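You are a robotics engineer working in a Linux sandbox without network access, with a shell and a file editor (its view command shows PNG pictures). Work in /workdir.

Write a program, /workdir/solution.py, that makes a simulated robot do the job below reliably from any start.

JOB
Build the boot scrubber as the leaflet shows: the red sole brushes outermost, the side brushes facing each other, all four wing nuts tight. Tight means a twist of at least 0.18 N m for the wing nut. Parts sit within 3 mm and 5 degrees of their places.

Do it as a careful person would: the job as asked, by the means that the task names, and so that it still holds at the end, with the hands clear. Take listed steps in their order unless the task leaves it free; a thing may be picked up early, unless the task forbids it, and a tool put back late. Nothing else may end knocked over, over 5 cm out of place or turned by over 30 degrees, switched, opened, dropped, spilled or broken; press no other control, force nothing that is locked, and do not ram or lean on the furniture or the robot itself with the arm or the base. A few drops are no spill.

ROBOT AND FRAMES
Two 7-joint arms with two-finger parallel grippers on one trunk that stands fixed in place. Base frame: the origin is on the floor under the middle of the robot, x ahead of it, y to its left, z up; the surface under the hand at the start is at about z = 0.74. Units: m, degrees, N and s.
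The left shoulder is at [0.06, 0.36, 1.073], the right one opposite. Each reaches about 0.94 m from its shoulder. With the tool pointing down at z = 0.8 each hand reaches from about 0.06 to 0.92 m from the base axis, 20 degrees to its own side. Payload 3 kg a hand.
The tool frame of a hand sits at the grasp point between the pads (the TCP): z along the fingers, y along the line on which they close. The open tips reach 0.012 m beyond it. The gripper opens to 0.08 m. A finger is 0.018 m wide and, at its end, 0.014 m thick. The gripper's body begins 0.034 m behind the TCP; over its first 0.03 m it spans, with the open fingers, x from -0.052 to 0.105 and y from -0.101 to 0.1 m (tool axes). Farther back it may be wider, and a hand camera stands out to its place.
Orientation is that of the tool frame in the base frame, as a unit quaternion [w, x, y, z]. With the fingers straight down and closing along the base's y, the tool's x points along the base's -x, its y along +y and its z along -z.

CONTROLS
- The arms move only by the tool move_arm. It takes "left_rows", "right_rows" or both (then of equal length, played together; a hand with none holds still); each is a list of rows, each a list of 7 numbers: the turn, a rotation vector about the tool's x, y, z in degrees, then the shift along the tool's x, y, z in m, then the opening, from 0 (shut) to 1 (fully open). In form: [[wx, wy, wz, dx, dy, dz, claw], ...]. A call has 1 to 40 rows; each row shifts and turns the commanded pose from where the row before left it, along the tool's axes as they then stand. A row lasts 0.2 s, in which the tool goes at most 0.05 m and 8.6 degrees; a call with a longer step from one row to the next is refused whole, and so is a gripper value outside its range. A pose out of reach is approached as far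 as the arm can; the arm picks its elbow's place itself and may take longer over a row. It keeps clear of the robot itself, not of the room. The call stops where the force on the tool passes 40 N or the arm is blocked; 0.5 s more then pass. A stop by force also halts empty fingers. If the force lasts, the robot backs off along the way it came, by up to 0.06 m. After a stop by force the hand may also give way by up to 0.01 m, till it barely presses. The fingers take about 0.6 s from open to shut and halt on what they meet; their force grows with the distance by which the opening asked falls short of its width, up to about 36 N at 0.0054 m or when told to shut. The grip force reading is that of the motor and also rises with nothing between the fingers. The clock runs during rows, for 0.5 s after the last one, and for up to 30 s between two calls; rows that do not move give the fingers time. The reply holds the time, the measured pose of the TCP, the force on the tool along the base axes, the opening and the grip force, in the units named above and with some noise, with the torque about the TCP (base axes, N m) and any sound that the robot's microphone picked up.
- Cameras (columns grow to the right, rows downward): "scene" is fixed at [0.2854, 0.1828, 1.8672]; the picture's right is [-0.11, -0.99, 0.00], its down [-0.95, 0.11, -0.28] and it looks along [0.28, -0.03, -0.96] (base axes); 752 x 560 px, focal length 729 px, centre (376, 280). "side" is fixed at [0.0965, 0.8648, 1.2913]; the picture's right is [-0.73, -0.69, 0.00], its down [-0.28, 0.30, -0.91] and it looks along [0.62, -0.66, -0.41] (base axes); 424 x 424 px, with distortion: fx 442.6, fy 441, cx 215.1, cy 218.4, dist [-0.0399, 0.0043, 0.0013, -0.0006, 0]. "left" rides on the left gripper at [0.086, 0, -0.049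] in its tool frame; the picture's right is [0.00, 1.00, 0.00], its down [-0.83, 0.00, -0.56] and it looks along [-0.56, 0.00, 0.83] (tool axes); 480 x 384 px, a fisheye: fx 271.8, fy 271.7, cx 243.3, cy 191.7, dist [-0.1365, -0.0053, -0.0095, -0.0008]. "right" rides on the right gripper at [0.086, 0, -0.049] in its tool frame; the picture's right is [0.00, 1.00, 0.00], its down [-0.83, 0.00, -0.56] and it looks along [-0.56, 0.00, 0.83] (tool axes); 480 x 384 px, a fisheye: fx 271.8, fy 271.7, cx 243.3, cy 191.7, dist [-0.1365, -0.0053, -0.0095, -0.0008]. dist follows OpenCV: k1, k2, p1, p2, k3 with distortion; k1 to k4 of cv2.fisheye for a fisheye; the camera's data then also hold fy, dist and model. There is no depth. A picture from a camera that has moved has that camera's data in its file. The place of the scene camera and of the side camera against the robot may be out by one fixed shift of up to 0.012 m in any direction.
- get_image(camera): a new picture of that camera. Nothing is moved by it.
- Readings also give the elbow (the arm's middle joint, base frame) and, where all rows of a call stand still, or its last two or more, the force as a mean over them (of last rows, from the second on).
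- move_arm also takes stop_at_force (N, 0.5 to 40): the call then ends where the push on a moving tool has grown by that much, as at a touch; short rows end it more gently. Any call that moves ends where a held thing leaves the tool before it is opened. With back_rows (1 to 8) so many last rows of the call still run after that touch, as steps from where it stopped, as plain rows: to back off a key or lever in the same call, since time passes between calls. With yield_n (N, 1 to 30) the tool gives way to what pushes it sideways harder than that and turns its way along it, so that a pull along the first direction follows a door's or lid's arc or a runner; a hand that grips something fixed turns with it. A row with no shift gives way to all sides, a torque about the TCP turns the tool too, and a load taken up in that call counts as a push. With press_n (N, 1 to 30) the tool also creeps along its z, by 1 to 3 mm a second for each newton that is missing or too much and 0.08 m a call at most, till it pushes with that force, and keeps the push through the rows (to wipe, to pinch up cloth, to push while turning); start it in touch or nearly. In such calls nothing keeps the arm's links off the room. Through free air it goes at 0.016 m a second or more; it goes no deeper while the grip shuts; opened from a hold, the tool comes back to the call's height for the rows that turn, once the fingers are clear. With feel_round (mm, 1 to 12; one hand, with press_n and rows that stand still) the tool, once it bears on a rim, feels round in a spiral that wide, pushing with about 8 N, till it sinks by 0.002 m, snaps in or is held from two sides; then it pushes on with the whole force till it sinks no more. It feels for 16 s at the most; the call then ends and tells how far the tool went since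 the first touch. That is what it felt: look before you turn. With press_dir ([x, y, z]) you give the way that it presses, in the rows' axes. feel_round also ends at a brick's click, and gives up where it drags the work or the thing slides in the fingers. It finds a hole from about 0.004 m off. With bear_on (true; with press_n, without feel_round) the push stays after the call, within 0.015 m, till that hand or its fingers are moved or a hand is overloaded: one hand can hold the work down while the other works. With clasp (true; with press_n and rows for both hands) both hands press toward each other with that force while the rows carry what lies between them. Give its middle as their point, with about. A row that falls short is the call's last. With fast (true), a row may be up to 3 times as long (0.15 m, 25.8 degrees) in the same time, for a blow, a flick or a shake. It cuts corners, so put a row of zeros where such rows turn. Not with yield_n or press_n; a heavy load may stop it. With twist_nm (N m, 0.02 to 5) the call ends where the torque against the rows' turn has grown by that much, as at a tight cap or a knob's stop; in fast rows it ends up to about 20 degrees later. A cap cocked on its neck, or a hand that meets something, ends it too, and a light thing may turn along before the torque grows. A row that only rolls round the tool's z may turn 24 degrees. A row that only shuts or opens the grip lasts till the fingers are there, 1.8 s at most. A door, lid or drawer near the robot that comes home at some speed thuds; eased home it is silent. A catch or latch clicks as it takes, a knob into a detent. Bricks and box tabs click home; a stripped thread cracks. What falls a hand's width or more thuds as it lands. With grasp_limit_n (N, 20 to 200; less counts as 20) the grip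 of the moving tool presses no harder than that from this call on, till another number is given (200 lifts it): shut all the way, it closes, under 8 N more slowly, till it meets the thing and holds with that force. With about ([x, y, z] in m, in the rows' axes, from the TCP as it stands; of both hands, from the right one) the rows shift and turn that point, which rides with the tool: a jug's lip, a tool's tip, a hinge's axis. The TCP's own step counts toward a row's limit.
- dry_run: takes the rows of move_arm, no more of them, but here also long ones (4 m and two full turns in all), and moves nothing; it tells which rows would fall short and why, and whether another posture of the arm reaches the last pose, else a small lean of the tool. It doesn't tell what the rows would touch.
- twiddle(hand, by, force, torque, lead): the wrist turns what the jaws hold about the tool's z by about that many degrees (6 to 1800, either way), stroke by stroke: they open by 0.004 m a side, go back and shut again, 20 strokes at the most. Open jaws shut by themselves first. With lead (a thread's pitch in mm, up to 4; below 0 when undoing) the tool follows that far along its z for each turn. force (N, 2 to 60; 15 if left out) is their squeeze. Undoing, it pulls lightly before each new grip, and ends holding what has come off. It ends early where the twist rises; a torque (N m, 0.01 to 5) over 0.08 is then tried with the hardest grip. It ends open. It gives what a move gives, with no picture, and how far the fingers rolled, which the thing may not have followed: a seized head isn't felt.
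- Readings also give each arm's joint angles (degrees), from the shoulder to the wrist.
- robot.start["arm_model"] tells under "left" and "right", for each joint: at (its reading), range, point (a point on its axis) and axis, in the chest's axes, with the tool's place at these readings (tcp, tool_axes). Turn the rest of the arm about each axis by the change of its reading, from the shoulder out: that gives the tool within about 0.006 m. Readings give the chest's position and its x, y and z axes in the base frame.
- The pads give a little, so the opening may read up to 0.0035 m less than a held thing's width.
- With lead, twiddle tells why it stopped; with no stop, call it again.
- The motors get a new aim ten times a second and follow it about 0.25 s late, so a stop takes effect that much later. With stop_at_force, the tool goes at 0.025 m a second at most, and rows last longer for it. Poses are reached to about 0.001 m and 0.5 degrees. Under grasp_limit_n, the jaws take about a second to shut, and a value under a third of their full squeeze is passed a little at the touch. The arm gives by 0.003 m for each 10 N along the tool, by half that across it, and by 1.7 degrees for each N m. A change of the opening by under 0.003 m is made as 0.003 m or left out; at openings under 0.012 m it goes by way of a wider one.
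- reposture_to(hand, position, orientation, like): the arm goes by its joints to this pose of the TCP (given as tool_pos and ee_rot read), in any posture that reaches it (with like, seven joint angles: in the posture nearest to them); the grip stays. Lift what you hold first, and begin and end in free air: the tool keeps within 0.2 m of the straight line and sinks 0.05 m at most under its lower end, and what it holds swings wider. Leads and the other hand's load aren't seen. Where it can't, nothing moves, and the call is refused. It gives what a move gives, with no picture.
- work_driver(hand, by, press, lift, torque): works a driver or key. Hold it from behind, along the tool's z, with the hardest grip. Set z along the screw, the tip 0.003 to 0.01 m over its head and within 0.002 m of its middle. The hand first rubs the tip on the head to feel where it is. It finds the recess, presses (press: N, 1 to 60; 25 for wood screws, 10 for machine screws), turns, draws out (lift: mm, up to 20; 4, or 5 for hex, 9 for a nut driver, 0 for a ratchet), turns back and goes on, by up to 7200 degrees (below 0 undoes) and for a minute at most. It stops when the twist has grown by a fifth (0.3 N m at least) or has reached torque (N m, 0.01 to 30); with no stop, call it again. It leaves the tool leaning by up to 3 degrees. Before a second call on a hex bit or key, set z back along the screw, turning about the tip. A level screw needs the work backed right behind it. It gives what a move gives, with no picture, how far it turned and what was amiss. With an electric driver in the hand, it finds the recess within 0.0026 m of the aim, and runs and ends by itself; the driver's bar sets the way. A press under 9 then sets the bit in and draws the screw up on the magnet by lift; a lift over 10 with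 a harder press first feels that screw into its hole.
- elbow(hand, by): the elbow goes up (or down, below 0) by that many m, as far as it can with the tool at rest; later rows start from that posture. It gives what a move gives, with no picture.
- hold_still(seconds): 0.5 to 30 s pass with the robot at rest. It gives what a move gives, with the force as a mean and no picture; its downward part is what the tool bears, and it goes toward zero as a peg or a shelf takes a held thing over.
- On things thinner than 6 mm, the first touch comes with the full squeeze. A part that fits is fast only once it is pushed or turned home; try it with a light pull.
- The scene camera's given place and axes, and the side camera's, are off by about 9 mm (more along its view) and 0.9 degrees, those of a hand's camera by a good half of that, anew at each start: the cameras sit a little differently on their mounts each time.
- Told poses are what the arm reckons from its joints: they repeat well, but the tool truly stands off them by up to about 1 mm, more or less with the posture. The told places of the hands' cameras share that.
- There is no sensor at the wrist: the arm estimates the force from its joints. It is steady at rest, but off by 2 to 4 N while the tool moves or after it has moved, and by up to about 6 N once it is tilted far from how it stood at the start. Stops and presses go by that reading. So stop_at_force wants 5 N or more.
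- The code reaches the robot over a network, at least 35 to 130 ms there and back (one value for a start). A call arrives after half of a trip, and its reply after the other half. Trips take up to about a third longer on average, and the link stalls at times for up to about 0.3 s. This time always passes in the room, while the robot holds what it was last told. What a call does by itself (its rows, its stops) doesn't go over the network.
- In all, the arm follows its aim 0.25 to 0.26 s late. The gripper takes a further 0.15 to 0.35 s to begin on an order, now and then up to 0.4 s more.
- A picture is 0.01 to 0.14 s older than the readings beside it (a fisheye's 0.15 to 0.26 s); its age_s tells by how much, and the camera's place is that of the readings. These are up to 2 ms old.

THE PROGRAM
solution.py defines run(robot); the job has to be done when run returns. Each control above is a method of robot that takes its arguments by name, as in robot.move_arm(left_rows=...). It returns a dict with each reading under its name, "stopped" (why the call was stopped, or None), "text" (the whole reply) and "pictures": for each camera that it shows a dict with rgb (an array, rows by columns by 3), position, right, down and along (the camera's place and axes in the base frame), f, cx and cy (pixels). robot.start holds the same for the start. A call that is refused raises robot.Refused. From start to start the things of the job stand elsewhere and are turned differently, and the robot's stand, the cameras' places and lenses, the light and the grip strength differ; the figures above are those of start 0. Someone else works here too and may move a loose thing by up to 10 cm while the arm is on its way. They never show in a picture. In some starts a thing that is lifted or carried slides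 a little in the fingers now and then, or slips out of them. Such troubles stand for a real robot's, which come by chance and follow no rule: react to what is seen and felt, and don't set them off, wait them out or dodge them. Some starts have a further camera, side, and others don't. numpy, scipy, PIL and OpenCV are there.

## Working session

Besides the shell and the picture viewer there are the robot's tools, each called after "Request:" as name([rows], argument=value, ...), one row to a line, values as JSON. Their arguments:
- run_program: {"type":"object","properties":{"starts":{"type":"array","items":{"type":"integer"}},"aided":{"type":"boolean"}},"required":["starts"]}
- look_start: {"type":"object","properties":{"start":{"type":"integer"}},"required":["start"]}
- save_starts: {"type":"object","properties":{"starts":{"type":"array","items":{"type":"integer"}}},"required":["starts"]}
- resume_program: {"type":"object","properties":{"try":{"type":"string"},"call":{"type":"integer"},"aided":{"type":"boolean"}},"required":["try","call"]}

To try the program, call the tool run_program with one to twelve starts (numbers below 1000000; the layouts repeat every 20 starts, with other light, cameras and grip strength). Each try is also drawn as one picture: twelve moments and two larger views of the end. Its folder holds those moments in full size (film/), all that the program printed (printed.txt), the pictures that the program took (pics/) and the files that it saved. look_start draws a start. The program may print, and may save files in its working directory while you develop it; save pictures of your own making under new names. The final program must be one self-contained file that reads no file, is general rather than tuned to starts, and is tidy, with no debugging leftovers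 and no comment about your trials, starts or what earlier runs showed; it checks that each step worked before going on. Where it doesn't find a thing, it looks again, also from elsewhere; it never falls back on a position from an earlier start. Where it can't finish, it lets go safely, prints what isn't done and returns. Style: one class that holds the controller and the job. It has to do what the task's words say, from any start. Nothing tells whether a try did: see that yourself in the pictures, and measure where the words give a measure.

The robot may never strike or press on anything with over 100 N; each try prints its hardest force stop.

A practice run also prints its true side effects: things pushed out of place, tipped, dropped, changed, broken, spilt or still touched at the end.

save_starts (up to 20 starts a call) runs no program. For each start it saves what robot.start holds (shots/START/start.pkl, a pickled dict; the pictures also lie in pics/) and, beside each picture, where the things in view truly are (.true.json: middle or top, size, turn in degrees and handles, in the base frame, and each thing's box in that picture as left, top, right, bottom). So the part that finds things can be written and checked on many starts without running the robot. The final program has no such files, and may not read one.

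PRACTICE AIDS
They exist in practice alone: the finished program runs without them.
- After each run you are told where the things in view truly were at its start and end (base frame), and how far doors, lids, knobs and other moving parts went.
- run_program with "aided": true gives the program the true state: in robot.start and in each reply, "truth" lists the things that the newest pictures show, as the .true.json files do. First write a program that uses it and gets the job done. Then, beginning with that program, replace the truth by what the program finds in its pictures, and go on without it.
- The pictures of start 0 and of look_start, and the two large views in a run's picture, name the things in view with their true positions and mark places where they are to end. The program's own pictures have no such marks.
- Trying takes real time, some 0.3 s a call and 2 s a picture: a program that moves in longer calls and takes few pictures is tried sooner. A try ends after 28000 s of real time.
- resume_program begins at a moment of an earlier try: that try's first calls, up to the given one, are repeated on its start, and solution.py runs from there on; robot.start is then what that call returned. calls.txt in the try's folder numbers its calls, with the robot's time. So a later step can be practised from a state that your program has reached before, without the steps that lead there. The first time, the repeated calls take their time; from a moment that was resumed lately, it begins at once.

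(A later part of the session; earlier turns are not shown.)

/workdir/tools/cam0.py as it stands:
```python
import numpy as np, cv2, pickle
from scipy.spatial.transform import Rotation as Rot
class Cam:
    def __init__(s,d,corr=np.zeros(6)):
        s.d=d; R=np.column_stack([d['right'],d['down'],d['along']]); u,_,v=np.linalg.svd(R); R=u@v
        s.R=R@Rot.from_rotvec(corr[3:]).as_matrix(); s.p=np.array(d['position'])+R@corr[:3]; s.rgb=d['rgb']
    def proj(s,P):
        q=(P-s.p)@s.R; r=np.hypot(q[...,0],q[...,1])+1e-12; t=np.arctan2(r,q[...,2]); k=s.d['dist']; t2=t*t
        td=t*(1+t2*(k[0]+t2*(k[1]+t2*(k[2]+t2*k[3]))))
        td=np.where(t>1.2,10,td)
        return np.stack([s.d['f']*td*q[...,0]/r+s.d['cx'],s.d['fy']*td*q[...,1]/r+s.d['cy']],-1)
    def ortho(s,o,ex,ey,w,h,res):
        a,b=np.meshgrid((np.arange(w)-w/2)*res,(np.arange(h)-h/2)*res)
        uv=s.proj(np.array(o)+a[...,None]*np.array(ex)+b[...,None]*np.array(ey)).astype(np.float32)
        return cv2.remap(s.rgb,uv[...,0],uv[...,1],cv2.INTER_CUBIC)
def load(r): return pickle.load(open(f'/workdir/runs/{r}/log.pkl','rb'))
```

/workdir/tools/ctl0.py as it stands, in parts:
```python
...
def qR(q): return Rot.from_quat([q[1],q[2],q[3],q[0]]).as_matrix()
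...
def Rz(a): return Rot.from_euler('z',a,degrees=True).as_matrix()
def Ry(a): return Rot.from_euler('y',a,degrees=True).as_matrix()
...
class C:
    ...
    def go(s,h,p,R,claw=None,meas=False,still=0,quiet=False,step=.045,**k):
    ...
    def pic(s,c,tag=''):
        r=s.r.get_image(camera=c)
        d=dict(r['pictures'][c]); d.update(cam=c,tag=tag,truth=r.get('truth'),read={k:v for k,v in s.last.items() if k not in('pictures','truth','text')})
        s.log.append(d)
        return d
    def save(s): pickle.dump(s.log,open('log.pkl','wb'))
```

View /workdir/v/a.png

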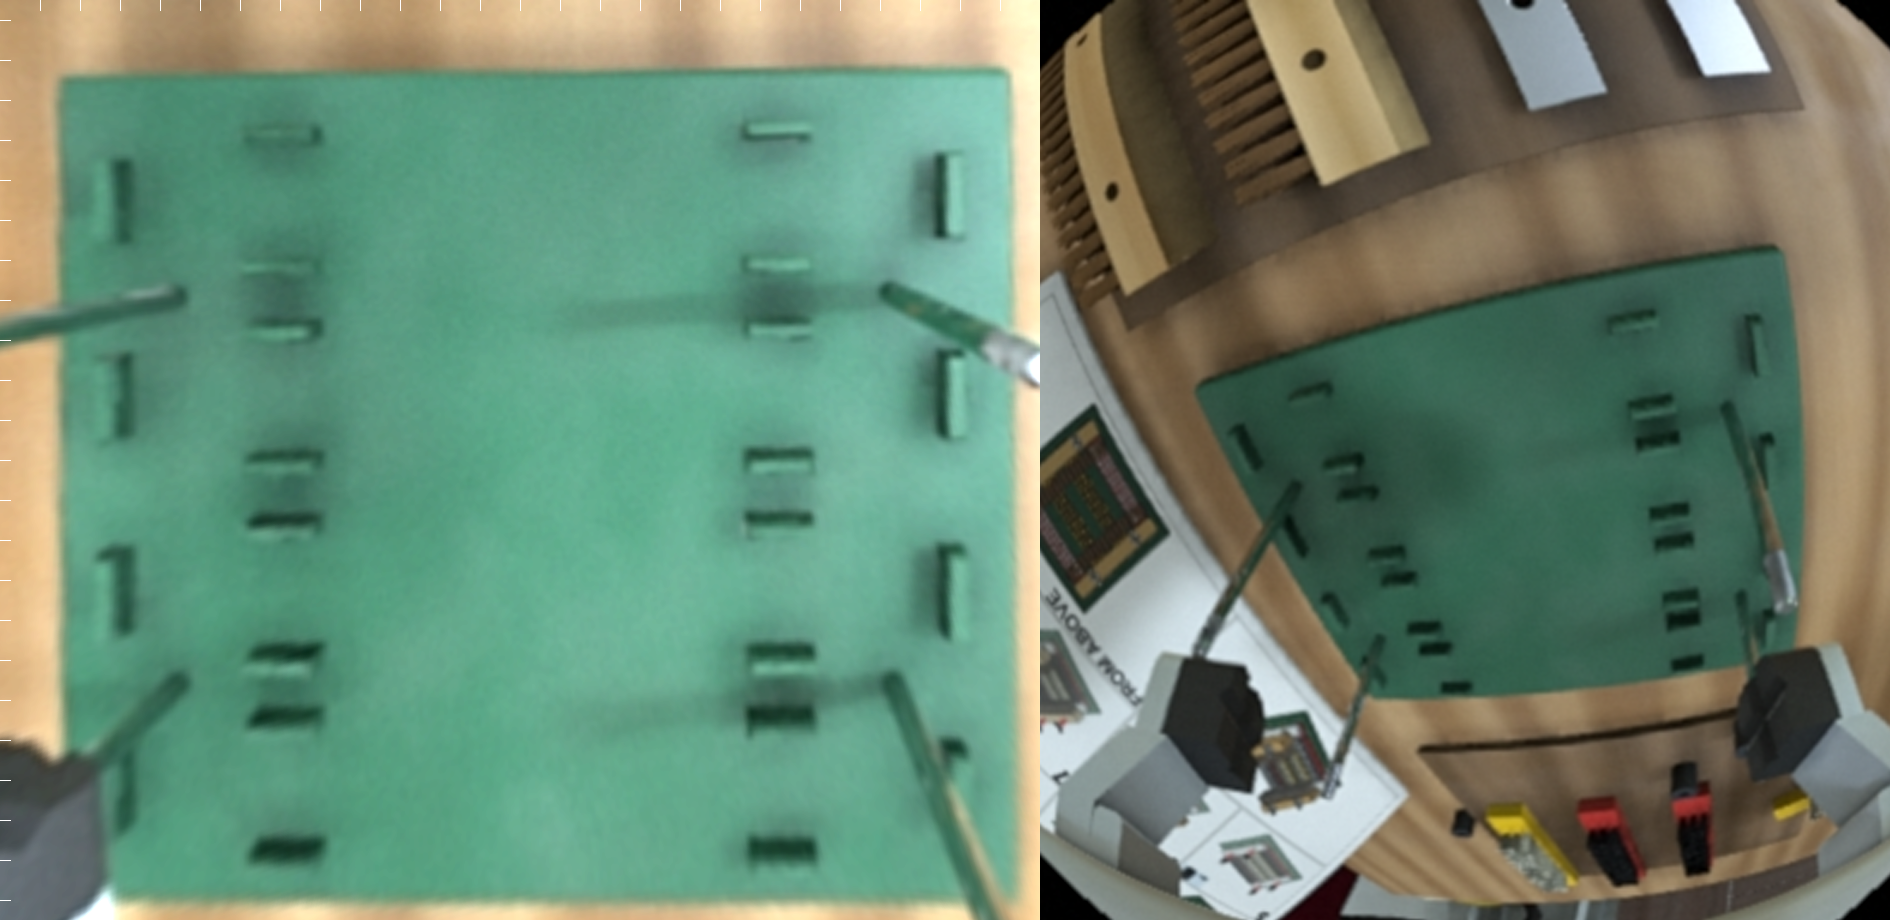

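```bash
cd /workdir; mkdir -p src; python3 -c "
import sys; sys.path.insert(0,'tools')
from cam0 import *
from ctl0 import qR
A=[];P=[]
for r in ['004_start0','004_start1','004_start8','004_start10']:
  for d in load(r):
    h=d['cam']
    if h=='scene': continue
    c=Cam(d); R=qR(d['read'][h+'_ee_rot']); p=np.array(d['read'][h+'_tool_pos'])
    A.append(Rot.from_matrix(R.T@c.R).as_matrix()); P.append(R.T@(c.p-p))
print(np.mean(A,0).round(5),np.mean(P,0).round(5),np.std(P,0).round(5), np.degrees(np.arctan2(-np.mean(A,0)[0,2],np.mean(A,0)[2,2])))
"
cat > src/a_geom.py <<'E'
"""Builds the boot scrubber shown on the leaflet with a two-armed robot.

Every part is found with the hand cameras: colours propose it, and the edges of its known shape
fix its pose. Grips are chosen by checking reach and clearance against a model of the table.
"""
from functools import lru_cache
from itertools import product
from types import SimpleNamespace as Record

import cv2
import numpy as np
from scipy.spatial import ConvexHull
from scipy.spatial.transform import Rotation

MM = 0.001
TABLE = 0.740
X, Y, Z = np.eye(3)
HANDS = ("left", "right")


# ---------------------------------------------------------------- poses (4 x 4 matrices)

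def pose(position=(0, 0, 0), rotation=np.eye(3)):
    matrix = np.eye(4)
    matrix[:3, :3], matrix[:3, 3] = rotation, position
    return matrix


def shift(x=0.0, y=0.0, z=0.0):
    return pose((x, y, z))


def turn(axis, degrees):
    return pose(rotation=Rotation.from_rotvec(np.radians(degrees) * np.asarray(axis, float)).as_matrix())


def nudge(step):
    """The pose of a small step: a shift, then a rotation vector in radians."""
    return pose(step[:3], Rotation.from_rotvec(step[3:]).as_matrix())


def inverse(matrix):
    return pose(-matrix[:3, :3].T @ matrix[:3, 3], matrix[:3, :3].T)


def apply(matrix, points):
    return points @ matrix[:3, :3].T + matrix[:3, 3]


def unit(vector):
    return vector / (np.linalg.norm(vector, axis=-1, keepdims=True) + 1e-12)


def rotation_vector(a, b):
    """The turn from pose a to pose b about a's axes, in degrees."""
    return Rotation.from_matrix(a[:3, :3].T @ b[:3, :3]).as_rotvec(degrees=True)


def distance(a, b):
    return float(np.linalg.norm(a[:3, 3] - b[:3, 3]))


def angle(a, b):
    return float(np.linalg.norm(rotation_vector(a, b)))


def angle_between(u, v):
    return float(np.degrees(np.arccos(np.clip(unit(u) @ unit(v), -1, 1))))


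def heading(vector):
    return float(np.degrees(np.arctan2(vector[1], vector[0])))


DOWN = turn(Y, 180)


# ---------------------------------------------------------------- shapes: unions of convex solids

def solid(corners, material="", edges=True):
    """The convex hull of corners given in mm."""
    corners = np.asarray(corners, float) * MM
    hull = ConvexHull(corners)
    planes = np.unique(hull.equations.round(7), axis=0)
    return Record(corners=corners, hull=hull, normals=planes[:, :3], offsets=planes[:, 3],
                  material=material, edges=edges, middle=corners.mean(0),
                  radius=np.linalg.norm(corners - corners.mean(0), axis=1).max())


def box(xs, ys, zs, material="", edges=True):
    return solid(list(product(xs, ys, zs)), material, edges)


def circle(x, y, z, radius, count=24):
    a = np.arange(count) * 2 * np.pi / count
    return np.column_stack([x + radius * np.cos(a), y + radius * np.sin(a), np.full(count, z)])


def lathe(x, y, profile, material="", edges=True):
    """A round solid about an upright axis; the profile lists (z, radius)."""
    return solid(np.vstack([circle(x, y, z, radius) for z, radius in profile]), material, edges)


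def depth_in(body, points):
    """How far points lie outside a solid (negative inside); too small only near its corners."""
    return (points @ body.normals.T + body.offsets).max(-1)


def shape(solids, holes=(), spacing=3.0):
    """Solids with points along their edges; holes are (x, y, z, radius, +1 on top or -1 below)."""
    rows = []
    for index, body in enumerate(solids):
        hull = body.hull
        for face, (corners, neighbours) in enumerate(zip(hull.simplices, hull.neighbors)):
            for k, other in enumerate(neighbours):
                n1, n2 = hull.equations[face, :3], hull.equations[other, :3]
                if other < face or n1 @ n2 > 0.9999 or not body.edges:
                    continue
                a, b = body.corners[np.delete(corners, k)]
                length = np.linalg.norm(b - a)
                count = max(1, round(length / (spacing * MM)))
                for t in (np.arange(count) + 0.5) / count:
                    rows.append([*(a + t * (b - a)), *((b - a) / length), *n1, *n2, n1 @ n2 > 0.9, index])
    for x, y, z, radius, side in holes:
        for point in circle(0, 0, 0, 1, 16):
            rows.append([*((np.array([x, y, z]) + radius * point) * MM), *np.cross(Z, point),
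                         *(side * Z), *(side * Z), False, -1])
    rows = np.array(rows, float).reshape(-1, 14)
    for index, body in enumerate(solids):
        rows = rows[(rows[:, 13] == index) | (rows[:, 13] < 0) | (depth_in(body, rows[:, :3]) > -0.05 * MM)]
    return Record(solids=solids, points=rows[:, :3], tangents=rows[:, 3:6], faces=(rows[:, 6:9], rows[:, 9:12]),
                  rounded=rows[:, 12] > 0, owner=rows[:, 13].astype(int),
                  corners=np.vstack([body.corners for body in solids]))


def hidden_by(solids, eye, points, margin=0.0):
    """Which points cannot be seen from the eye; all in the frame of the solids."""
    hidden = np.zeros(len(points), bool)
    rays = points - eye
    lengths = np.linalg.norm(rays, axis=1)
    rays = rays / lengths[:, None]
    for body in solids:
        to_body = body.middle - eye
        near = np.flatnonzero(to_body @ to_body - (rays @ to_body) ** 2 < (body.radius + 2 * abs(margin)) ** 2)
        if len(near) == 0:
            continue
        slope = rays[near] @ body.normals.T
        slope[np.abs(slope) < 1e-9] = 1e-9
        crossing = (margin - body.offsets - body.normals @ eye) / slope
        enter = np.where(slope < 0, crossing, 0).max(1)
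        leave = np.where(slope > 0, crossing, np.inf).min(1)
        hidden[near] |= (enter < leave) & (enter < lengths[near] - 0.5 * MM)
    return hidden
E
cat > src/c_vision.py <<'E'


# ---------------------------------------------------------------- pictures

def project(view, points):
    """Pixels of points in the camera's frame."""
    radius = np.hypot(points[..., 0], points[..., 1]) + 1e-12
    theta = np.arctan2(radius, points[..., 2])
    t2, k = np.minimum(theta, 1.15) ** 2, view.dist
    scale = theta * (1 + t2 * (k[0] + t2 * (k[1] + t2 * (k[2] + t2 * k[3])))) / radius
    return points[..., :2] * scale[..., None] * view.focal + view.centre


def in_picture(view, pixels, border=3):
    height, width = view.rgb.shape[:2]
    return ((np.linalg.norm(pixels - view.centre, axis=-1) < LENS_RADIUS - border) & (pixels[..., 1] > border)
            & (pixels[..., 1] < height - 1 - border) & (pixels[..., 0] > border) & (pixels[..., 0] < width - 1 - border))


def sample(image, pixels):
    """The image's values at an array of pixels with two leading dimensions."""
    pixels = pixels.astype(np.float32)
    return cv2.remap(image, pixels[..., 0], pixels[..., 1], cv2.INTER_LINEAR, borderMode=cv2.BORDER_REPLICATE)


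def make_view(picture, mount, width):
    """A hand camera's picture with the tool's pose, the camera's true pose and the image's gradients."""
    axes = Rotation.from_matrix(np.column_stack([picture[k] for k in ("right", "down", "along")])).as_matrix()
    tool = pose(picture["position"], axes) @ inverse(NOMINAL_MOUNT)
    view = Record(rgb=picture["rgb"], tool=tool, camera=tool @ mount, width=width, dist=picture["dist"],
                  focal=np.array([picture["f"], picture["fy"]]), centre=np.array([picture["cx"], picture["cy"]]))
    smooth = cv2.GaussianBlur(view.rgb.astype(np.float32), (0, 0), 0.7)
    level = cv2.GaussianBlur(smooth.mean(2), (0, 0), 3)[..., None] + 25
    view.gradient = [cv2.Scharr(smooth, -1, dx, 1 - dx, scale=1 / 32) / level for dx in (1, 0)]
    return view


def visible_edges(view, model, placed, blockers=()):
    """The edge points of a placed model that a view shows: their indices, pixels and image normals."""
    local = inverse(view.camera) @ placed
    eye = inverse(local)[:3, 3]
    sight = unit(eye - model.points)
    f1, f2 = ((sight * normals).sum(1) for normals in model.faces)
    index = np.flatnonzero(np.where(model.rounded, f1 * f2 < 0, np.maximum(f1, f2) > 0.08))
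    index = index[in_picture(view, project(view, apply(local, model.points[index])))]
    index = index[~hidden_by(model.solids, eye, model.points[index], -0.05 * MM)]
    for solids, where in [(gripper_solids(round(view.width, 3)), view.tool), *blockers]:
        into = inverse(where)
        index = index[~hidden_by(solids, apply(into, view.camera[:3, 3]),
                                 apply(into @ placed, model.points[index]), 0.8 * MM)]
    pixels = project(view, apply(local, model.points[index]))
    along = project(view, apply(local, model.points[index] + 0.1 * MM * model.tangents[index])) - pixels
    return index, pixels, unit(along[:, ::-1] * [1, -1])


def edge_strength(view, pixels, normals):
    """The contrast across an edge at pixels (points by places by 2), less half of that along it."""
    gx, gy = (sample(g, pixels) for g in view.gradient)
    nx, ny = normals[:, 0, None, None], normals[:, 1, None, None]
    across = np.linalg.norm(gx * nx + gy * ny, axis=-1)
    return np.maximum(across - 0.5 * np.linalg.norm(gx * ny - gy * nx, axis=-1), 0)


def match_edges(view, model, placed, reach, blockers=()):
    """For each visible edge point: the offset to the image's edge (pixels), its weight, and how it moves."""
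    index, pixels, normals = visible_edges(view, model, placed, blockers)
    if len(index) == 0:
        return None
    offsets = np.arange(-2 * reach - 1, 2 * reach + 1.1, 0.5)
    strength = edge_strength(view, pixels[:, None] + offsets[:, None] * normals[:, None], normals)
    before, here, after = strength[:, :-2], strength[:, 1:-1], strength[:, 2:]
    merit = here / (here + EDGE_CONTRAST) * np.exp(-0.5 * (offsets[1:-1] / reach) ** 2) * (here > before) * (here >= after)
    best = (np.arange(len(index)), merit.argmax(1))
    fine = 0.25 * (after[best] - before[best]) / np.maximum(2 * here[best] - before[best] - after[best], 1e-9)
    weight = here[best] ** 2 / (here[best] ** 2 + EDGE_CONTRAST ** 2) * (merit[best] > 0)
    points = apply(inverse(view.camera) @ placed, model.points[index])
    slope = np.column_stack([((project(view, points + 1e-5 * axis) - pixels) * normals).sum(1) / 1e-5 for axis in np.eye(3)])
    return Record(index=index, pixels=pixels, normals=normals, points=points, slope=slope, weight=weight,
                  offset=offsets[1:-1][best[1]] + np.clip(fine, -0.25, 0.25))


def solve_robustly(jacobian, offset, weight, stiffness, strain, scale):
    """The step that explains the offsets, held back by springs that are already strained."""
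    step = np.zeros(jacobian.shape[1])
    for width in (3 * scale, 1.5 * scale, scale, scale):
        w = weight / (1 + ((offset - jacobian @ step) / width) ** 2) ** 2
        normal = jacobian.T @ (jacobian * w[:, None]) + stiffness
        step = np.linalg.solve(normal, jacobian.T @ (w * offset) - stiffness @ strain)
    return step
E
cat > src/b_models.py <<'E'


NOMINAL_MOUNT = pose((0.086, 0, -0.049)) @ turn(Y, -34.24) @ turn(Z, 90)
LENS_RADIUS = 238
EDGE_CONTRAST = 0.05


@lru_cache(maxsize=None)
def gripper_solids(width):
    h = width / MM / 2
    solids = [box((-22, 22), (-102, 102), (-100, -36))]
    for s in (1, -1):
        solids += [box((-9, 9), (s * h, s * (h + 15)), (-9, 10)),
                   solid([(x, s * (h + y), z) for x in (-10.5, 10.5) for y, z in ((8, -9), (16, -9), (12, -40), (26, -40), (26, -22))])]
    return solids
E
cat > tools/dev.py <<'E'
import pickle, sys, glob, time
_src=''.join(open(f).read() for f in sorted(glob.glob('/workdir/src/[a-z]_*.py')))
exec(compile(_src,'solution_all','exec'))
np.set_printoptions(precision=2,suppress=True,linewidth=200)
def load(r): return pickle.load(open(f'/workdir/runs/{r}/log.pkl','rb'))
def mkview(d,mount=NOMINAL_MOUNT):
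    v=make_view(d,mount,d['read'][d['cam']+'_width']); v.tag=d['tag']; v.hand=d['cam']; v.truth=d['truth']; return v
def overlay(view,items,zoom=3,crop=None,gain=1.3,match=None):
    im=cv2.resize(np.clip(view.rgb*gain,0,255).astype(np.uint8),None,fx=zoom,fy=zoom,interpolation=cv2.INTER_CUBIC)[:,:,::-1].copy()
    allp=[]
    for m,T in items:
        idx,px,n=visible_edges(view,m,T); allp.append(px)
        for p in px: cv2.circle(im,tuple(int(round(v*16)) for v in (p+.5)*zoom-.5),12,(255,0,255),-1,cv2.LINE_AA,4)
    if crop:
        allp=np.vstack(allp); c=(allp.min(0)+allp.max(0))/2 if len(allp) else view.centre
        im=cv2.getRectSubPix(im,crop,tuple(float(round(x)) for x in c*zoom))
    return im
def grid(ims,n):
    ims=list(ims)
    while len(ims)%n: ims.append(np.zeros_like(ims[0]))
    return np.vstack([np.hstack(ims[i:i+n]) for i in range(0,len(ims),n)])
E
```

```text
[[-5.6000e-04 -8.2682e-01 -5.6246e-01]
 [ 1.0000e+00 -4.3000e-04 -3.5000e-04]
 [ 4.0000e-05 -5.6246e-01  8.2682e-01]] [ 0.08598 -0.00017 -0.0488 ] [0.00062 0.00059 0.00031] 34.225940471856084
```

```bash
cd /workdir; python3 -c "
import sys; sys.path.insert(0,'tools')
from dev import *
from ctl0 import qR
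for r in ['004_start0','004_start10']:
  out=[]
  for d in load(r):
    h=d['cam']
    if h=='scene': continue
    v=mkview(d); p=np.array(d['read'][h+'_tool_pos'])
    out.append(np.linalg.norm(v.tool[:3,3]-p)*1000)
  print(np.array(out).round(1))
A=[]
for i in range(20):
  s=pickle.load(open(f'shots/{i}/start.pkl','rb'))
  for h in HANDS:
    m=s['arm_model'][h]; T=pose(s[h+'_tool_pos'],np.array(m['tool_axes']).T); p=s['pictures'][h]
    C=pose(p['position'],np.column_stack([p['right'],p['down'],p['along']]))
    A.append(inverse(T)@C)
np.set_printoptions(precision=5)
print(np.mean(A,0),np.std(A,0).max(), np.degrees(np.arctan2(-np.mean(A,0)[0,2],np.mean(A,0)[2,2])))
"

```

```text
[0.9 1.2 1.  0.8 1.  1.8 1.  1.2 0.9 0.7 1.1 1.4 1.  1.  1.2 0.9 1.1 1.  1.1 0.7 1.1 1.3 1.4 0.7 0.7 0.8 1.7 0.6 0.9 0.7 0.7 0.5 0.9 0.7 0.6 0.6 0.8 0.7 0.9 0.4]
[0.4 1.  0.8 0.7 0.9 0.9 0.9 0.7 0.9 0.8 0.9 0.8 1.  0.8 0.8 0.8 0.9 1.  0.9 2.4 0.7 0.6 0.7 0.6 0.2 0.7 0.6 0.7 0.7 0.3 0.7 0.4 0.2 0.7 0.8 0.5 0.6 0.4 0.6 0.9]
[[ 0.00039 -0.82718 -0.56197  0.08593]
 [ 1.       0.00032  0.00023 -0.00008]
 [ 0.      -0.56196  0.82718 -0.04876]
 [ 0.       0.       0.       1.     ]] 0.0009441642040672468 34.191305373998674
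```

```bash
cd /workdir; cat > solution.py <<'E'
import sys; sys.path.insert(0,'/workdir/tools')
from ctl0 import *
import dev
def run(robot):
    c=C(robot)
    h='right'
    f=open('out.txt','w')
    def rd(t): print(t,np.round((c.pose(h)[0]-c.cmd[h][0])*1000,1),np.round(Rot.from_matrix(c.pose(h)[1]@c.cmd[h][1].T).as_rotvec(degrees=True),2),c.last[h+'_joint angles'],c.last['clock'],file=f)
    def pc():
        v=dev.mkview(c.pic(h)); print('   pic',np.round((v.tool[:3,3]-c.cmd[h][0])*1000,1),np.round(Rot.from_matrix(v.tool[:3,:3]@c.cmd[h][1].T).as_rotvec(degrees=True),2),file=f)
    for p,R,st in (([.55,-.2,.95],DOWN,0),([.65,-.2,.90],Rz(40)@DOWN,2),([.55,-.1,.90],Ry(-20)@DOWN,5)):
        c.go(h,p,R,still=st,quiet=True); rd('move'); pc(); pc(); pc()
        for i in range(2):
            c.last=robot.hold_still(seconds=.5); rd('hold'); pc()
        c.go(h,p,R,quiet=True); rd('zero'); pc()
    c.go(h,[.7,-.2,.9],DOWN,quiet=True)
    c.go(h,[.95,-.2,.9],DOWN,quiet=True); print({k:v for k,v in c.last.items() if k not in ('truth','text') and 'left' not in k},file=f); print(c.last['text'][:300],file=f)
    r=robot.dry_run(right_rows=[[0,0,0,-.1,0,0,1],[0,0,170,0,0,0,1]]); r.pop('truth'); print(r,file=f)
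    r=robot.dry_run(right_rows=[[0,0,0,.1,0,0,1]]); r.pop('truth'); print(r,file=f)
    c.go(h,[.7,-.2,.9],DOWN,quiet=True,meas=True); rd('back')
    c.save()
E

```

```text
(no output)
```

Request:
run_program(starts=[2], aided=true)

```text
start 2: the program ran to its end; ended at 24 s after 35 calls; force stops 0; side effects: none; picture: runs/005_start2/film.png
truly, at the start (base frame, m): scrubber base middle [0.626, 0.01, 0.795], turned -96.0 degrees; stiff sole brush middle [0.678, 0.337, 0.765], turned -90.0 degrees; soft sole brush middle [0.478, 0.327, 0.762], turned 149.0 degrees; soft sole brush middle [0.744, 0.337, 0.765], turned -90.0 degrees; stiff sole brush middle [0.612, 0.337, 0.765], turned -90.0 degrees; clamp bar middle [0.534, -0.235, 0.754], turned 0.0 degrees; side brush middle [0.662, -0.235, 0.767], turned 0.0 degrees; clamp bar middle [0.59, -0.235, 0.754], turned 0.0 degrees; side brush middle [0.748, -0.235, 0.767], turned 0.0 degrees; spacer middle [0.546, 0.197, 0.76], turned -90.0 degrees; spacer middle [0.644, 0.208, 0.76], turned 54.0 degrees; spacer middle [0.707, 0.201, 0.76], turned -18.0 degrees; spacer middle [0.796, 0.175, 0.749], turned 92.0 degrees; wing nut middle [0.785, -0.384, 0.756], turned -158.0 degrees; wing nut middle [0.617, -0.37, 0.758], turned -90.0 degrees; wing nut middle [0.683, -0.37, 0.758], turned -90.0 degrees
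truly, at the end (base frame, m): scrubber base middle [0.626, 0.01, 0.795], turned -96.0 degrees; stiff sole brush middle [0.678, 0.337, 0.765], turned -90.0 degrees; soft sole brush middle [0.478, 0.327, 0.762], turned 149.0 degrees; soft sole brush middle [0.744, 0.337, 0.765], turned -90.0 degrees; stiff sole brush middle [0.612, 0.337, 0.765], turned -90.0 degrees; clamp bar middle [0.534, -0.235, 0.754], turned 0.0 degrees; side brush middle [0.662, -0.235, 0.767], turned 0.0 degrees; clamp bar middle [0.59, -0.235, 0.754], turned 0.0 degrees; side brush middle [0.748, -0.235, 0.767], turned 0.0 degrees; spacer middle [0.546, 0.197, 0.76], turned -90.0 degrees; spacer middle [0.644, 0.208, 0.76], turned 54.0 degrees; spacer middle [0.707, 0.201, 0.76], turned -18.0 degrees; spacer middle [0.796, 0.175, 0.749], turned 92.0 degrees; wing nut middle [0.785, -0.384, 0.756], turned -158.0 degrees; wing nut middle [0.617, -0.37, 0.758], turned -90.0 degrees; wing nut middle [0.683, -0.37, 0.758], turned -90.0 degrees
```

```bash
cd /workdir; cat runs/005*/out.txt
```

```text
move [ 0.2 -0.3  0. ] [ 0.   -0.11  0.  ] [12.0, 4.2, 6.0, 132.9, -0.7, 42.8, 18.5] 1.2
   pic [ 0.4 -1.   0.5] [ 0.03 -0.05  0.03]
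   pic [ 0.6 -1.   0.4] [ 0.02 -0.    0.03]
   pic [ 0.6 -1.   0.5] [0.02 0.02 0.03]
hold [ 0.5 -0.4  0.2] [0. 0. 0.] [12.0, 4.3, 6.0, 132.8, -0.6, 43.0, 18.4] 2.6
   pic [ 0.7 -1.   0.4] [0.01 0.05 0.04]
hold [ 0.5 -0.4  0.2] [0. 0. 0.] [12.0, 4.3, 6.0, 132.8, -0.6, 43.0, 18.4] 3.9
   pic [ 0.7 -1.   0.4] [0.01 0.05 0.04]
zero [ 0.5 -0.4  0.2] [0. 0. 0.] [12.0, 4.3, 6.0, 132.8, -0.6, 43.0, 18.4] 4.8
   pic [ 0.7 -1.   0.4] [0.01 0.05 0.04]
move [-0.3 -0.4  0.1] [-0.15  0.07  0.13] [7.2, 23.5, 8.3, 113.6, -5.0, 43.4, -21.6] 7.1
   pic [-0.1 -1.   0.1] [-0.18  0.05  0.14]
   pic [ 0.  -0.9  0.2] [-0.18  0.04  0.12]
   pic [ 0.  -0.9  0.2] [-0.17  0.04  0.11]
hold [-0.3 -0.4  0.1] [-0.15  0.07  0.13] [7.2, 23.5, 8.3, 113.6, -5.0, 43.4, -21.6] 8.6
   pic [-0.1 -0.9  0.2] [-0.17  0.05  0.11]
hold [-0.3 -0.4  0.1] [-0.15  0.07  0.13] [7.2, 23.5, 8.3, 113.6, -5.0, 43.4, -21.6] 9.8
   pic [-0.1 -0.9  0.2] [-0.17  0.05  0.11]
zero [-0.3 -0.4  0.1] [-0.15  0.07  0.13] [7.2, 23.5, 8.3, 113.6, -5.0, 43.4, -21.6] 10.7
   pic [-0.1 -0.9  0.2] [-0.17  0.05  0.11]
move [-0.2  0.2  0.8] [ 0.21 -0.04  0.15] [34.7, 12.3, -8.0, 136.9, -29.2, 14.7, 54.3] 13.7
   pic [-0.  -0.6  0.7] [ 0.18 -0.02  0.14]
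   pic [-0.  -0.6  0.7] [ 0.18 -0.02  0.13]
   pic [-0.  -0.6  0.7] [ 0.18 -0.02  0.13]
hold [-0.2  0.2  0.8] [ 0.21 -0.04  0.15] [34.7, 12.3, -8.0, 136.9, -29.2, 14.7, 54.3] 15.1
   pic [-0.  -0.5  0.7] [ 0.18 -0.02  0.13]
hold [-0.2  0.2  0.8] [ 0.21 -0.04  0.15] [34.7, 12.3, -8.0, 136.9, -29.2, 14.7, 54.3] 16.4
   pic [-0.  -0.5  0.7] [ 0.18 -0.02  0.14]
zero [-0.2  0.2  0.8] [ 0.21 -0.04  0.15] [34.7, 12.3, -8.0, 136.9, -29.2, 14.7, 54.3] 17.3
   pic [-0.  -0.6  0.7] [ 0.18 -0.02  0.13]
{'stopped': None, 'clock': 20.8, 'right_tool_pos': [0.8507, -0.2005, 0.8996], 'right_ee_rot': [0.0, -0.002, 1.0, 0.0], 'right_contact_force': [-1.1, 0.9, 1.0], 'right_ft_torque': [0.0, -0.24, 0.03], 'right_width': 0.08, 'right_grasp_force': 0.0, 'right_joint angles': [11.1, 73.4, 1.4, 25.3, -1.4, 81.2, 11.4], 'right_elbow': [0.3799, -0.295, 1.0839], 'right hand out of reach, approached as far as the arm can': 'row 4 (row 4: the arm is stretched; short by 0.016 m and 0.0 degrees)', "right joints allow a turn about the tool's z of": [110.0, -220.0], 'chest position': [0.0002, -0.0, 1.073], 'chest axes': [[1.0, 0.0, -0.0003], [0.0, 1.0, 0.0002], [0.0003, -0.0002, 1.0]], 'pictures': {}}
clock: 20.8
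left_tool_pos: [0.6214, 0.2671, 1.1099]
left_ee_rot: [0.0, 0.0, 1.0, 0.0]
left_contact_force: [2.0, 0.1, -1.7]
left_ft_torque: [-0.09, 0.08, 0.02]
left_width: 0.08
left_grasp_force: 0.0
left_joint angles: [5.6, 2.1, 3.9, 110.1, -0.2, 67.8, 9.5]
left_elbow: [0.1531, 0.345, 1.3862]
right_t
{'stopped': None, 'text': 'right hand would fall short: row 1, 2 (row 1: the arm is stretched; short by 0.1 m and 0.0 degrees; no clear posture reaches the last pose from here)', 'right hand would fall short': 'row 1, 2 (row 1: the arm is stretched; short by 0.1 m and 0.0 degrees; no clear posture reaches the last pose from here)', 'pictures': {}}
{'stopped': None, 'text': 'every row is in reach', 'every row is in reach': '', 'pictures': {}}
back [0.2 1.3 0.5] [-0.11  0.   -0.34] [12.4, 30.6, 1.9, 101.5, -1.4, 48.0, 15.3] 23.8
```

```bash
cd /workdir; cat > tools/shapefit.py <<'E'
from dev import *
def fit_all(builder,par,groups,mounts,free_mount=True,free_view=False,reaches=(6,4,3,2,1.5,1,1,1),fixed=(),pose_sigma=None,intr=False):
    """groups: list of dict(views=[...], T=pose, tool=False); view.key selects the mount"""
    names=[k for k in par if k not in fixed]; keys=list(mounts)
    views=[v for g in groups for v in g['views']]
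    for v in views:
        if not hasattr(v,'dv'): v.dv=np.zeros(6)
    for reach in reaches:
        m=builder(**par); dP=[]
        for k in names:
            m2=builder(**{**par,k:par[k]+1e-3})
            if len(m2.points)==len(m.points) and np.abs(m2.points-m.points).max()<1e-5: dP.append((m2.points-m.points)/1e-3)
            else:
                from scipy.spatial import cKDTree
                d,i=cKDTree(m2.points).query(m.points); x=(m2.points[i]-m.points)/1e-3; x[d>1e-5]=0; dP.append(x)
        n=len(names)+6*len(groups)+6*len(keys)+6*len(views)+3
        J=[];r=[];w=[];vi=0;own=[]
        for gi,g in enumerate(groups):
            for v in g['views']:
                v.camera=v.tool@mounts[v.key]@nudge(v.dv)
                e=match_edges(v,m,g['T'],reach)
                if e is not None:
                    j=np.zeros((len(e.index),n)); L=inverse(v.camera)@g['T']
                    s=e.slope@L[:3,:3]
                    for a,d in enumerate(dP): j[:,a]=(s*d[e.index]).sum(1)
                    o=len(names)+6*gi; j[:,o:o+3]=s; j[:,o+3:o+6]=np.cross(m.points[e.index],s)
                    jc=-np.hstack([e.slope,np.cross(e.points,e.slope)])
                    o=len(names)+6*len(groups)+6*keys.index(v.key); j[:,o:o+6]=jc
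                    o=len(names)+6*len(groups)+6*len(keys)+6*vi; j[:,o:o+6]=jc
                    rel=(e.pixels-v.centre)
                    j[:,-3]=(rel*e.normals).sum(1); j[:,-2:]=e.normals
                    J.append(j);r.append(e.offset);w.append(e.weight);own.append(np.full(len(e.index),vi))
                vi+=1
        J=np.vstack(J);r=np.concatenate(r);w=np.concatenate(w);own=np.concatenate(own)
        sig=[3]*len(names)+list(pose_sigma or [.01]*3+[.1]*3)*len(groups)+([.01]*3+[.03]*3 if free_mount else [1e-8]*6)*len(keys)+([.0004]*3+[.001]*3 if free_view else [1e-8]*6)*len(views)+([.01,1e-8,1e-8] if intr else [1e-8]*3)
        strain=np.zeros(n); o=len(names)+6*len(groups)+6*len(keys); strain[o:-3]=np.concatenate([v.dv for v in views])
        st=solve_robustly(J,r,w,np.diag(1/np.array(sig)**2),strain,max(.5,reach/2.5))
        for a,k in enumerate(names): par[k]+=st[a]
        for gi,g in enumerate(groups): o=len(names)+6*gi; g['T']=g['T']@nudge(st[o:o+6])
        for i,k in enumerate(keys): o=len(names)+6*len(groups)+6*i; mounts[k]=mounts[k]@nudge(st[o:o+6])
        for i,v in enumerate(views):
            o=len(names)+6*len(groups)+6*len(keys)+6*i; v.dv=v.dv+st[o:o+6]; v.focal=v.focal*(1+st[-3])
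    for v in views: v.camera=v.tool@mounts[v.key]@nudge(v.dv)
    res=r-J@st
    print('median res',np.median(np.abs(res[w>.3])).round(3),'per view',np.array([np.median(np.abs(res[(w>.3)&(own==i)])) if ((w>.3)&(own==i)).any() else -1 for i in range(len(views))]).round(2), 'f',views[0].focal)
    return par
def show(T): return f"{T[:3,3]*1000} rv {Rotation.from_matrix(T[:3,:3]).as_rotvec(degrees=True)}"
def tpose(t): return pose(t['centre'])@turn(Z,t['yaw'])
E
cat > tools/t1.py <<'E'
from shapefit import *
def base(L=115,W=100,H=10,sx=85,sy=47,sr=3,top=110,rx=60,rl=8,ri=14.5,ro=17.5,rh=5,p=23.5,ei=98,eo=102,ew=10,eh=5):
    S=[box((-L,L),(-W,W),(0,H))]
    for a in (1,-1):
        for b in (1,-1): S.append(lathe(a*sx,b*sy,[(H,sr),(top,sr)]))
        for c in (-3*p,-p,p,3*p):
            S.append(box((a*ei,a*eo),(c-ew,c+ew),(H-1,H+eh)))
            for b in (1,-1): S.append(box((a*(rx-rl),a*(rx+rl)),(c+b*ri,c+b*ro),(H-1,H+rh)))
    return shape(S,spacing=4)
import inspect
par={k:float(v.default)+.001 for k,v in inspect.signature(base).parameters.items()}
groups=[];mounts={}
for r in ['004_start0','004_start10','004_start8']:
    L=load(r)
    t=[t for t in L[0]['truth'] if t['name']=='scrubber base'][0]
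    for h in HANDS:
        vs=[mkview(d) for d in L if d['cam']==h and d['tag']=='calib']
        for v in vs: v.key=(r,h)
        mounts[(r,h)]=NOMINAL_MOUNT.copy()
        groups.append(dict(views=vs,T=tpose(t)@shift(z=-.055),truth=t))
fit_all(base,par,groups,mounts,fixed=list(par),reaches=(8,6,4,3))
fit_all(base,par,groups,mounts,fixed=['L','W'],reaches=(3,2,2,1.5,1,1,1))
print({k:round(float(v),2) for k,v in par.items()})
for g,k in zip(groups,mounts): print(k,show(inverse(tpose(g['truth'])@shift(z=-.055))@g['T']),'| mount',show(inverse(NOMINAL_MOUNT)@mounts[k]))
m=base(**par)
cv2.imwrite('/workdir/v/a.png',grid([overlay(groups[2]['views'][0],[(m,groups[2]['T'])],crop=(950,800)),overlay(groups[2]['views'][3],[(m,groups[2]['T'])],crop=(950,800))],2))
pickle.dump((par,mounts),open('/workdir/v/cal.pkl','wb'))
E
cd tools; time python3 t1.py
```

```text
median res 0.769 per view [0.93 0.79 0.66 0.75 0.81 0.82 0.64 1.03 0.86 0.8  0.74 0.74 0.65 0.84 0.54 0.88 0.75 0.67 0.7  0.9  0.85 0.76 0.8  0.69 0.71 0.82 0.69 0.6  0.8  0.82] f [271.8 271.7]
median res 0.437 per view [0.47 0.48 0.49 0.58 0.4  0.51 0.42 0.47 0.54 0.41 0.35 0.39 0.43 0.52 0.33 0.46 0.38 0.37 0.47 0.35 0.46 0.46 0.55 0.4  0.33 0.41 0.45 0.43 0.52 0.39] f [271.8 271.7]
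{'L': 115.0, 'W': 100.0, 'H': 8.49, 'sx': 85.2, 'sy': 46.18, 'sr': 2.44, 'top': 106.35, 'rx': 58.01, 'rl': 8.82, 'ri': 15.49, 'ro': 15.66, 'rh': 6.21, 'p': 23.11, 'ei': 96.85, 'eo': 96.88, 'ew': 10.45, 'eh': 8.75}
('004_start0', 'left') [ 0.08 -0.8   3.04] rv [-0.09  0.03 -1.13] | mount [3.09 1.49 2.79] rv [-0.03  0.16  0.72]
('004_start0', 'right') [-0.38 -2.84  8.07] rv [-0.07 -0.18  2.07] | mount [ -5.02   0.3  -10.82] rv [ 0.61  1.54 -2.21]
('004_start10', 'left') [-0.99  0.69  5.59] rv [ 0.07 -0.07  0.18] | mount [-0.36  3.41 -0.28] rv [-0.02  0.23 -1.13]
('004_start10', 'right') [-0.36  1.02  3.59] rv [0.2  0.   0.03] | mount [-3.98 -0.28  7.34] rv [-0.81 -0.32  0.27]
('004_start8', 'left') [-0.37  0.1   5.27] rv [-0.08 -0.09  0.97] | mount [-1.5   2.81  4.31] rv [-0.48  0.84 -1.62]
('004_start8', 'right') [5.45 3.17 3.08] rv [-0.24 -0.06 -3.41] | mount [-0.08  7.05 -3.59] rv [-0.07 -0.62  0.82]
real	0m10.877s
user	0m13.356s
sys	0m0.854s
```

View /workdir/v/a.png

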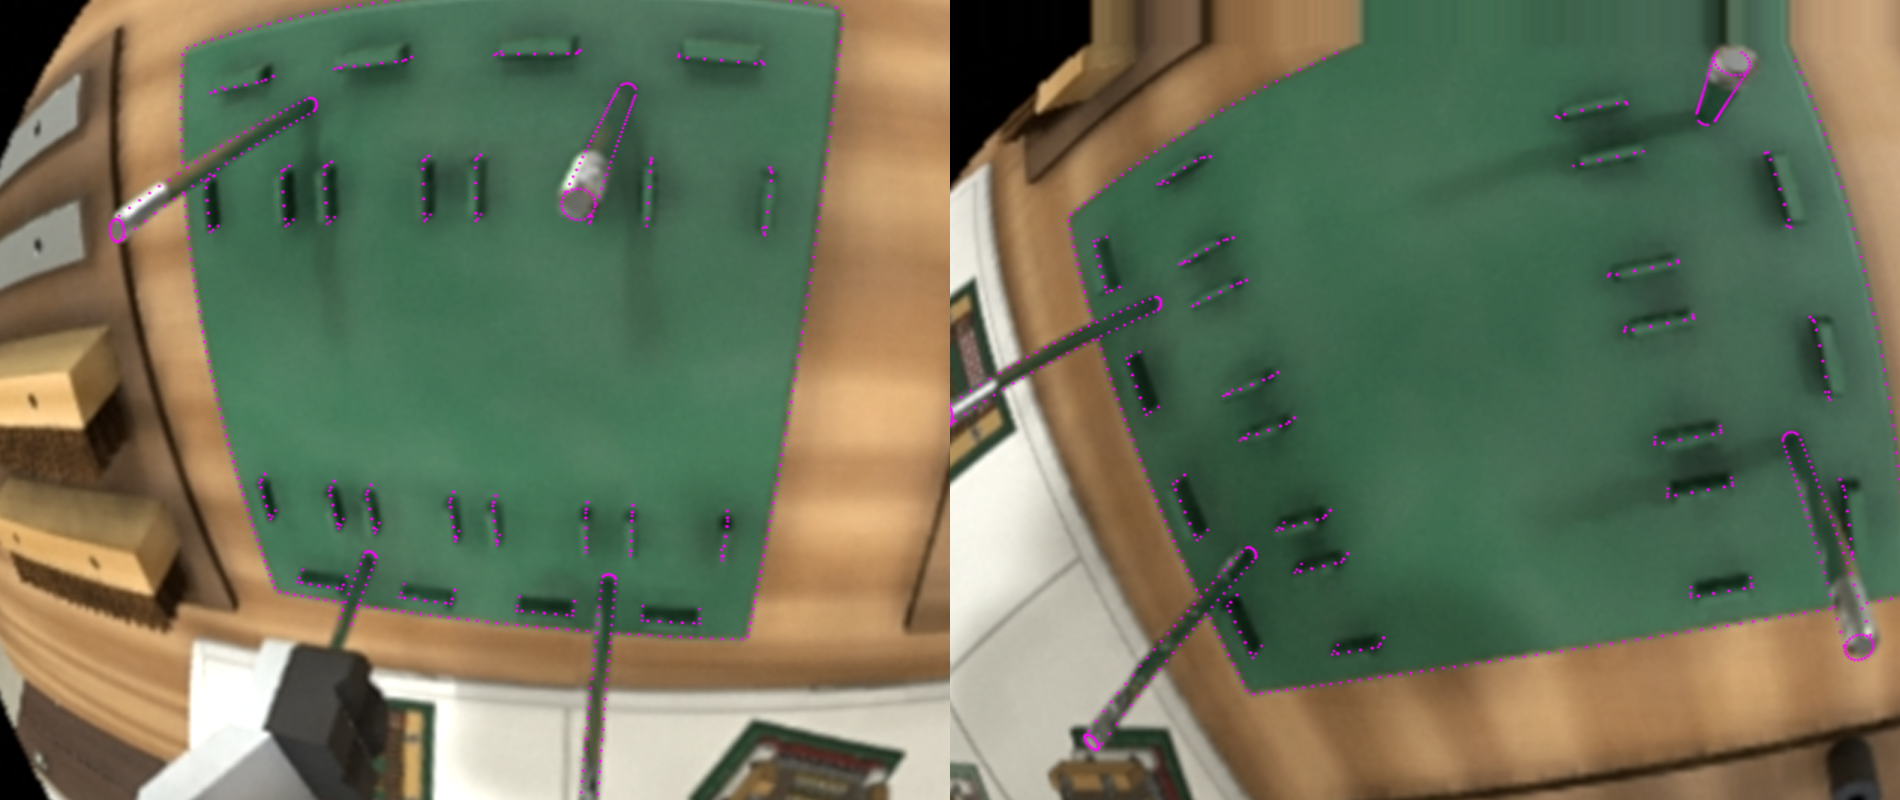

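```bash
cd /workdir; cat > tools/ba.py <<'E'
from shapefit import *
from ctl0 import qR
from scipy.optimize import least_squares
def unproject(v,px):
    d=(px-v.centre)/v.focal; td=np.linalg.norm(d,axis=-1); t=td.copy(); k=v.dist
    for _ in range(30):
        t2=t*t; t=np.minimum(td/(1+t2*(k[0]+t2*(k[1]+t2*(k[2]+t2*k[3])))),1.25)
    return np.concatenate([unit(d)*np.sin(t)[...,None],np.cos(t)[...,None]],-1)
def feats(v):
    # SIFT on a stereographic (conformal) remap
    n=900; f=400; a,b=np.meshgrid(np.arange(n)-n/2,np.arange(n)-n/2)
    def ray(a,b):
        r=np.hypot(a,b)+1e-9; t=2*np.arctan(r/(2*f)); return np.stack([a/r*np.sin(t),b/r*np.sin(t),np.cos(t)],-1)
    uv=project(v,ray(a,b)); g=cv2.remap(cv2.cvtColor(v.rgb,cv2.COLOR_RGB2GRAY),*uv.astype(np.float32).transpose(2,0,1),cv2.INTER_CUBIC)
    mask=in_picture(v,uv,8)&(uv[...,1]<345)&~((uv[...,1]>258)&(np.abs(np.abs(uv[...,0]-243)-135)<55))
    kp,de=cv2.SIFT_create(contrastThreshold=.015,enable_precise_upscale=True).detectAndCompute(g,mask.astype(np.uint8))
    p=np.array([k.pt for k in kp])-n/2; ok=np.array([k.size for k in kp])<14
    de=np.sqrt(de/de.sum(1,keepdims=True))
    return ray(p[ok,0],p[ok,1]),de[ok]
def pairs(vs):
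    F=[feats(v) for v in vs]; out=[]
    for i in range(len(vs)):
        for j in range(i):
            if distance(vs[i].camera,vs[j].camera)<.01: continue
            S=F[i][1]@F[j][1].T; b=S.argmax(1); s=np.sort(S,1)[:,-2:]
            ok=(S.argmax(0)[b]==np.arange(len(b)))&(np.sqrt(2-2*s[:,1].clip(max=1))<.75*np.sqrt(2-2*s[:,0].clip(max=1)))
            if ok.sum()>5: out.append((i,j,F[i][0][ok],F[j][0][b[ok]]))
    return out
def epi(cams,P,sc=0):
    r=[]
    for i,j,a,b in P:
        if sc: a=unit(a*[1+sc,1+sc,1]); b=unit(b*[1+sc,1+sc,1])
        a=a@cams[i][:3,:3].T; b=b@cams[j][:3,:3].T; t=unit(cams[i][:3,3]-cams[j][:3,3])
        n1=np.cross(t,a); n2=np.cross(t,b)
        r.append((n1*b).sum(1)/np.sqrt((n1**2).sum(1)+(n2**2).sum(1))*272)
    return np.concatenate(r)
def ba(vs,P,tools,sv=None,intr=False):
    n=len(vs); x=np.zeros(7+(6*n if sv else 0))
    def cams(x): return [t@NOMINAL_MOUNT@nudge(x[:6]*.001)@(nudge(x[7+6*i:13+6*i]*.001) if sv else np.eye(4)) for i,t in enumerate(tools)]
    for fs in (4,2,1,.5):
        def f(x):
            e=epi(cams(x),P,x[6]*.001); e=np.sign(e)*fs*np.sqrt(e*e/(e*e+fs*fs))
            return np.concatenate([e,[x[6]*(.001 if intr else 1e3)],x[:6]*.01]+([x[7:]*np.tile(sv,n)] if sv else []))
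        x=least_squares(f,x,max_nfev=12).x
    e=epi(cams(x),P,x[6]*.001)
    return x,(np.abs(e)<1).sum(),np.median(np.abs(e[np.abs(e)<2]))
if __name__=='__main__':
  out={}
  for r in sys.argv[1:]:
    L=load(r)
    for h in HANDS:
        D=[d for d in L if d['cam']==h]; vs=[mkview(d) for d in D]; P=pairs(vs)
        t1=[v.tool for v in vs]; t2=[pose(d['read'][h+'_tool_pos'],v.tool[:3,:3]) for d,v in zip(D,vs)]
        for nm,t,sv,intr in (('pic',t1,None,0),('pic+f',t1,None,1),('read',t2,None,0)):
            x,n,m=ba(vs,P,t,sv,intr); print(r,h,nm,x[:3],np.degrees(x[3:6]*.001),'f',x[6].round(1),n,m.round(3),flush=True)
            if nm=='pic': out[(r,h)]=NOMINAL_MOUNT@nudge(x[:6]*.001)
  pickle.dump(out,open('/workdir/v/ba.pkl','wb'))
E
cd tools; time python3 ba.py 004_start0 004_start10 004_start8 004_start1
```

```text
004_start0 left pic [1.48 1.37 3.16] [-0.1   0.63 -0.42] f -0.0 660 0.359
004_start0 left pic+f [1.76 0.67 2.47] [-0.19  0.58 -0.4 ] f -6.8 654 0.333
004_start0 left read [1.57 1.22 3.34] [-0.08  0.63 -0.49] f -0.0 675 0.342
004_start0 right pic [-1.11 -0.28 -8.07] [ 0.79  0.53 -0.37] f -0.0 742 0.407
004_start0 right pic+f [-1.56 -1.29 -7.58] [ 0.7   0.59 -0.37] f -5.1 750 0.4
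004_start0 right read [-1.18 -0.61 -7.7 ] [ 0.81  0.57 -0.38] f -0.0 772 0.395
004_start10 left pic [0.69 3.14 2.66] [ 0.09 -0.03 -0.92] f -0.0 1192 0.279
004_start10 left pic+f [0.46 1.44 0.81] [-0.16  0.   -0.94] f -12.5 1204 0.253
004_start10 left read [0.61 2.93 2.7 ] [ 0.07 -0.02 -0.92] f -0.0 1159 0.298
004_start10 right pic [-4.02  0.06  7.89] [-0.8  -0.36  0.33] f 0.0 666 0.345
004_start10 right pic+f [-4.    0.2   7.93] [-0.78 -0.37  0.34] f 1.8 664 0.337
004_start10 right read [-4.05  0.06  8.12] [-0.79 -0.35  0.3 ] f 0.0 658 0.365
004_start8 left pic [0.09 3.59 5.37] [-0.33  0.41 -0.86] f 0.0 711 0.339
004_start8 left pic+f [0.   4.11 6.51] [-0.2   0.44 -0.88] f 6.3 712 0.326
004_start8 left read [0.31 3.63 5.19] [-0.31  0.31 -0.81] f 0.0 720 0.314
004_start8 right pic [-1.54  6.18 -3.14] [-0.27 -0.13 -0.25] f -0.0 961 0.393
004_start8 right pic+f [-1.6   6.12 -3.45] [-0.27 -0.12 -0.25] f -2.6 963 0.384
004_start8 right read [-1.75  6.37 -3.62] [-0.21 -0.13 -0.26] f -0.0 955 0.378
004_start1 left pic [-1.94  3.15 -4.12] [ 0.23 -0.46 -0.07] f -0.0 1507 0.331
004_start1 left pic+f [-1.81  2.84 -4.96] [ 0.18 -0.48 -0.05] f -4.5 1507 0.331
004_start1 left read [-1.94  3.12 -3.74] [ 0.29 -0.49 -0.05] f -0.0 1421 0.355
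004_start1 right pic [ 1.46 -2.57 -2.18] [-0.47  0.16  0.31] f -0.0 798 0.362
004_start1 right pic+f [ 1.4  -3.1  -2.48] [-0.56  0.18  0.29] f -4.6 808 0.37
004_start1 right read [ 1.4  -3.19 -1.35] [-0.52  0.19  0.25] f -0.0 826 0.371
real	1m39.255s
user	2m41.794s
sys	0m4.533s
```

```bash
cd /workdir; cat > tools/t2.py <<'E'
from shapefit import *
M=pickle.load(open('/workdir/v/ba.pkl','rb'))
def ortho(v,T,w,h,res,gain=1.4):
    a,b=np.meshgrid((np.arange(w)-w/2)*res,(np.arange(h)-h/2)*res)
    uv=project(v,apply(inverse(v.camera)@T,np.stack([a,b,0*a],-1))).astype(np.float32)
    return np.clip(cv2.remap(v.rgb,uv[...,0],uv[...,1],cv2.INTER_CUBIC)*gain,0,255).astype(np.uint8)[:,:,::-1].copy()
def rule(im,step,col=(0,255,0)):
    h,w=im.shape[:2]
    for x in range(w//2%step,w,step):
        for y in range(h//2%step,h,step): cv2.circle(im,(x,y),2 if (x==w//2 or y==h//2) else 1,col,-1)
    return im
if __name__=='__main__':
  ims=[]
  for (r,h),m in list(M.items())[:6]:
    vs=[mkview(d,m) for d in load(r) if d['cam']==h]
    v=vs[0]; v.rgb=np.mean([(x.rgb/255.)**.7 for x in vs],0).astype(np.float32)*255
    row=[]
    for s in (-1,1):
        T=v.tool@pose((.009,s*.05,-.01),np.column_stack([Y,-Z,-X]))
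        row.append(rule(ortho(v,T,300,440,.000125,1.2),40))
    ims.append(np.hstack(row))
  cv2.imwrite('/workdir/v/a.png',grid(ims,3))
E
cd tools; python3 t2.py
```

```text
(no output)
```

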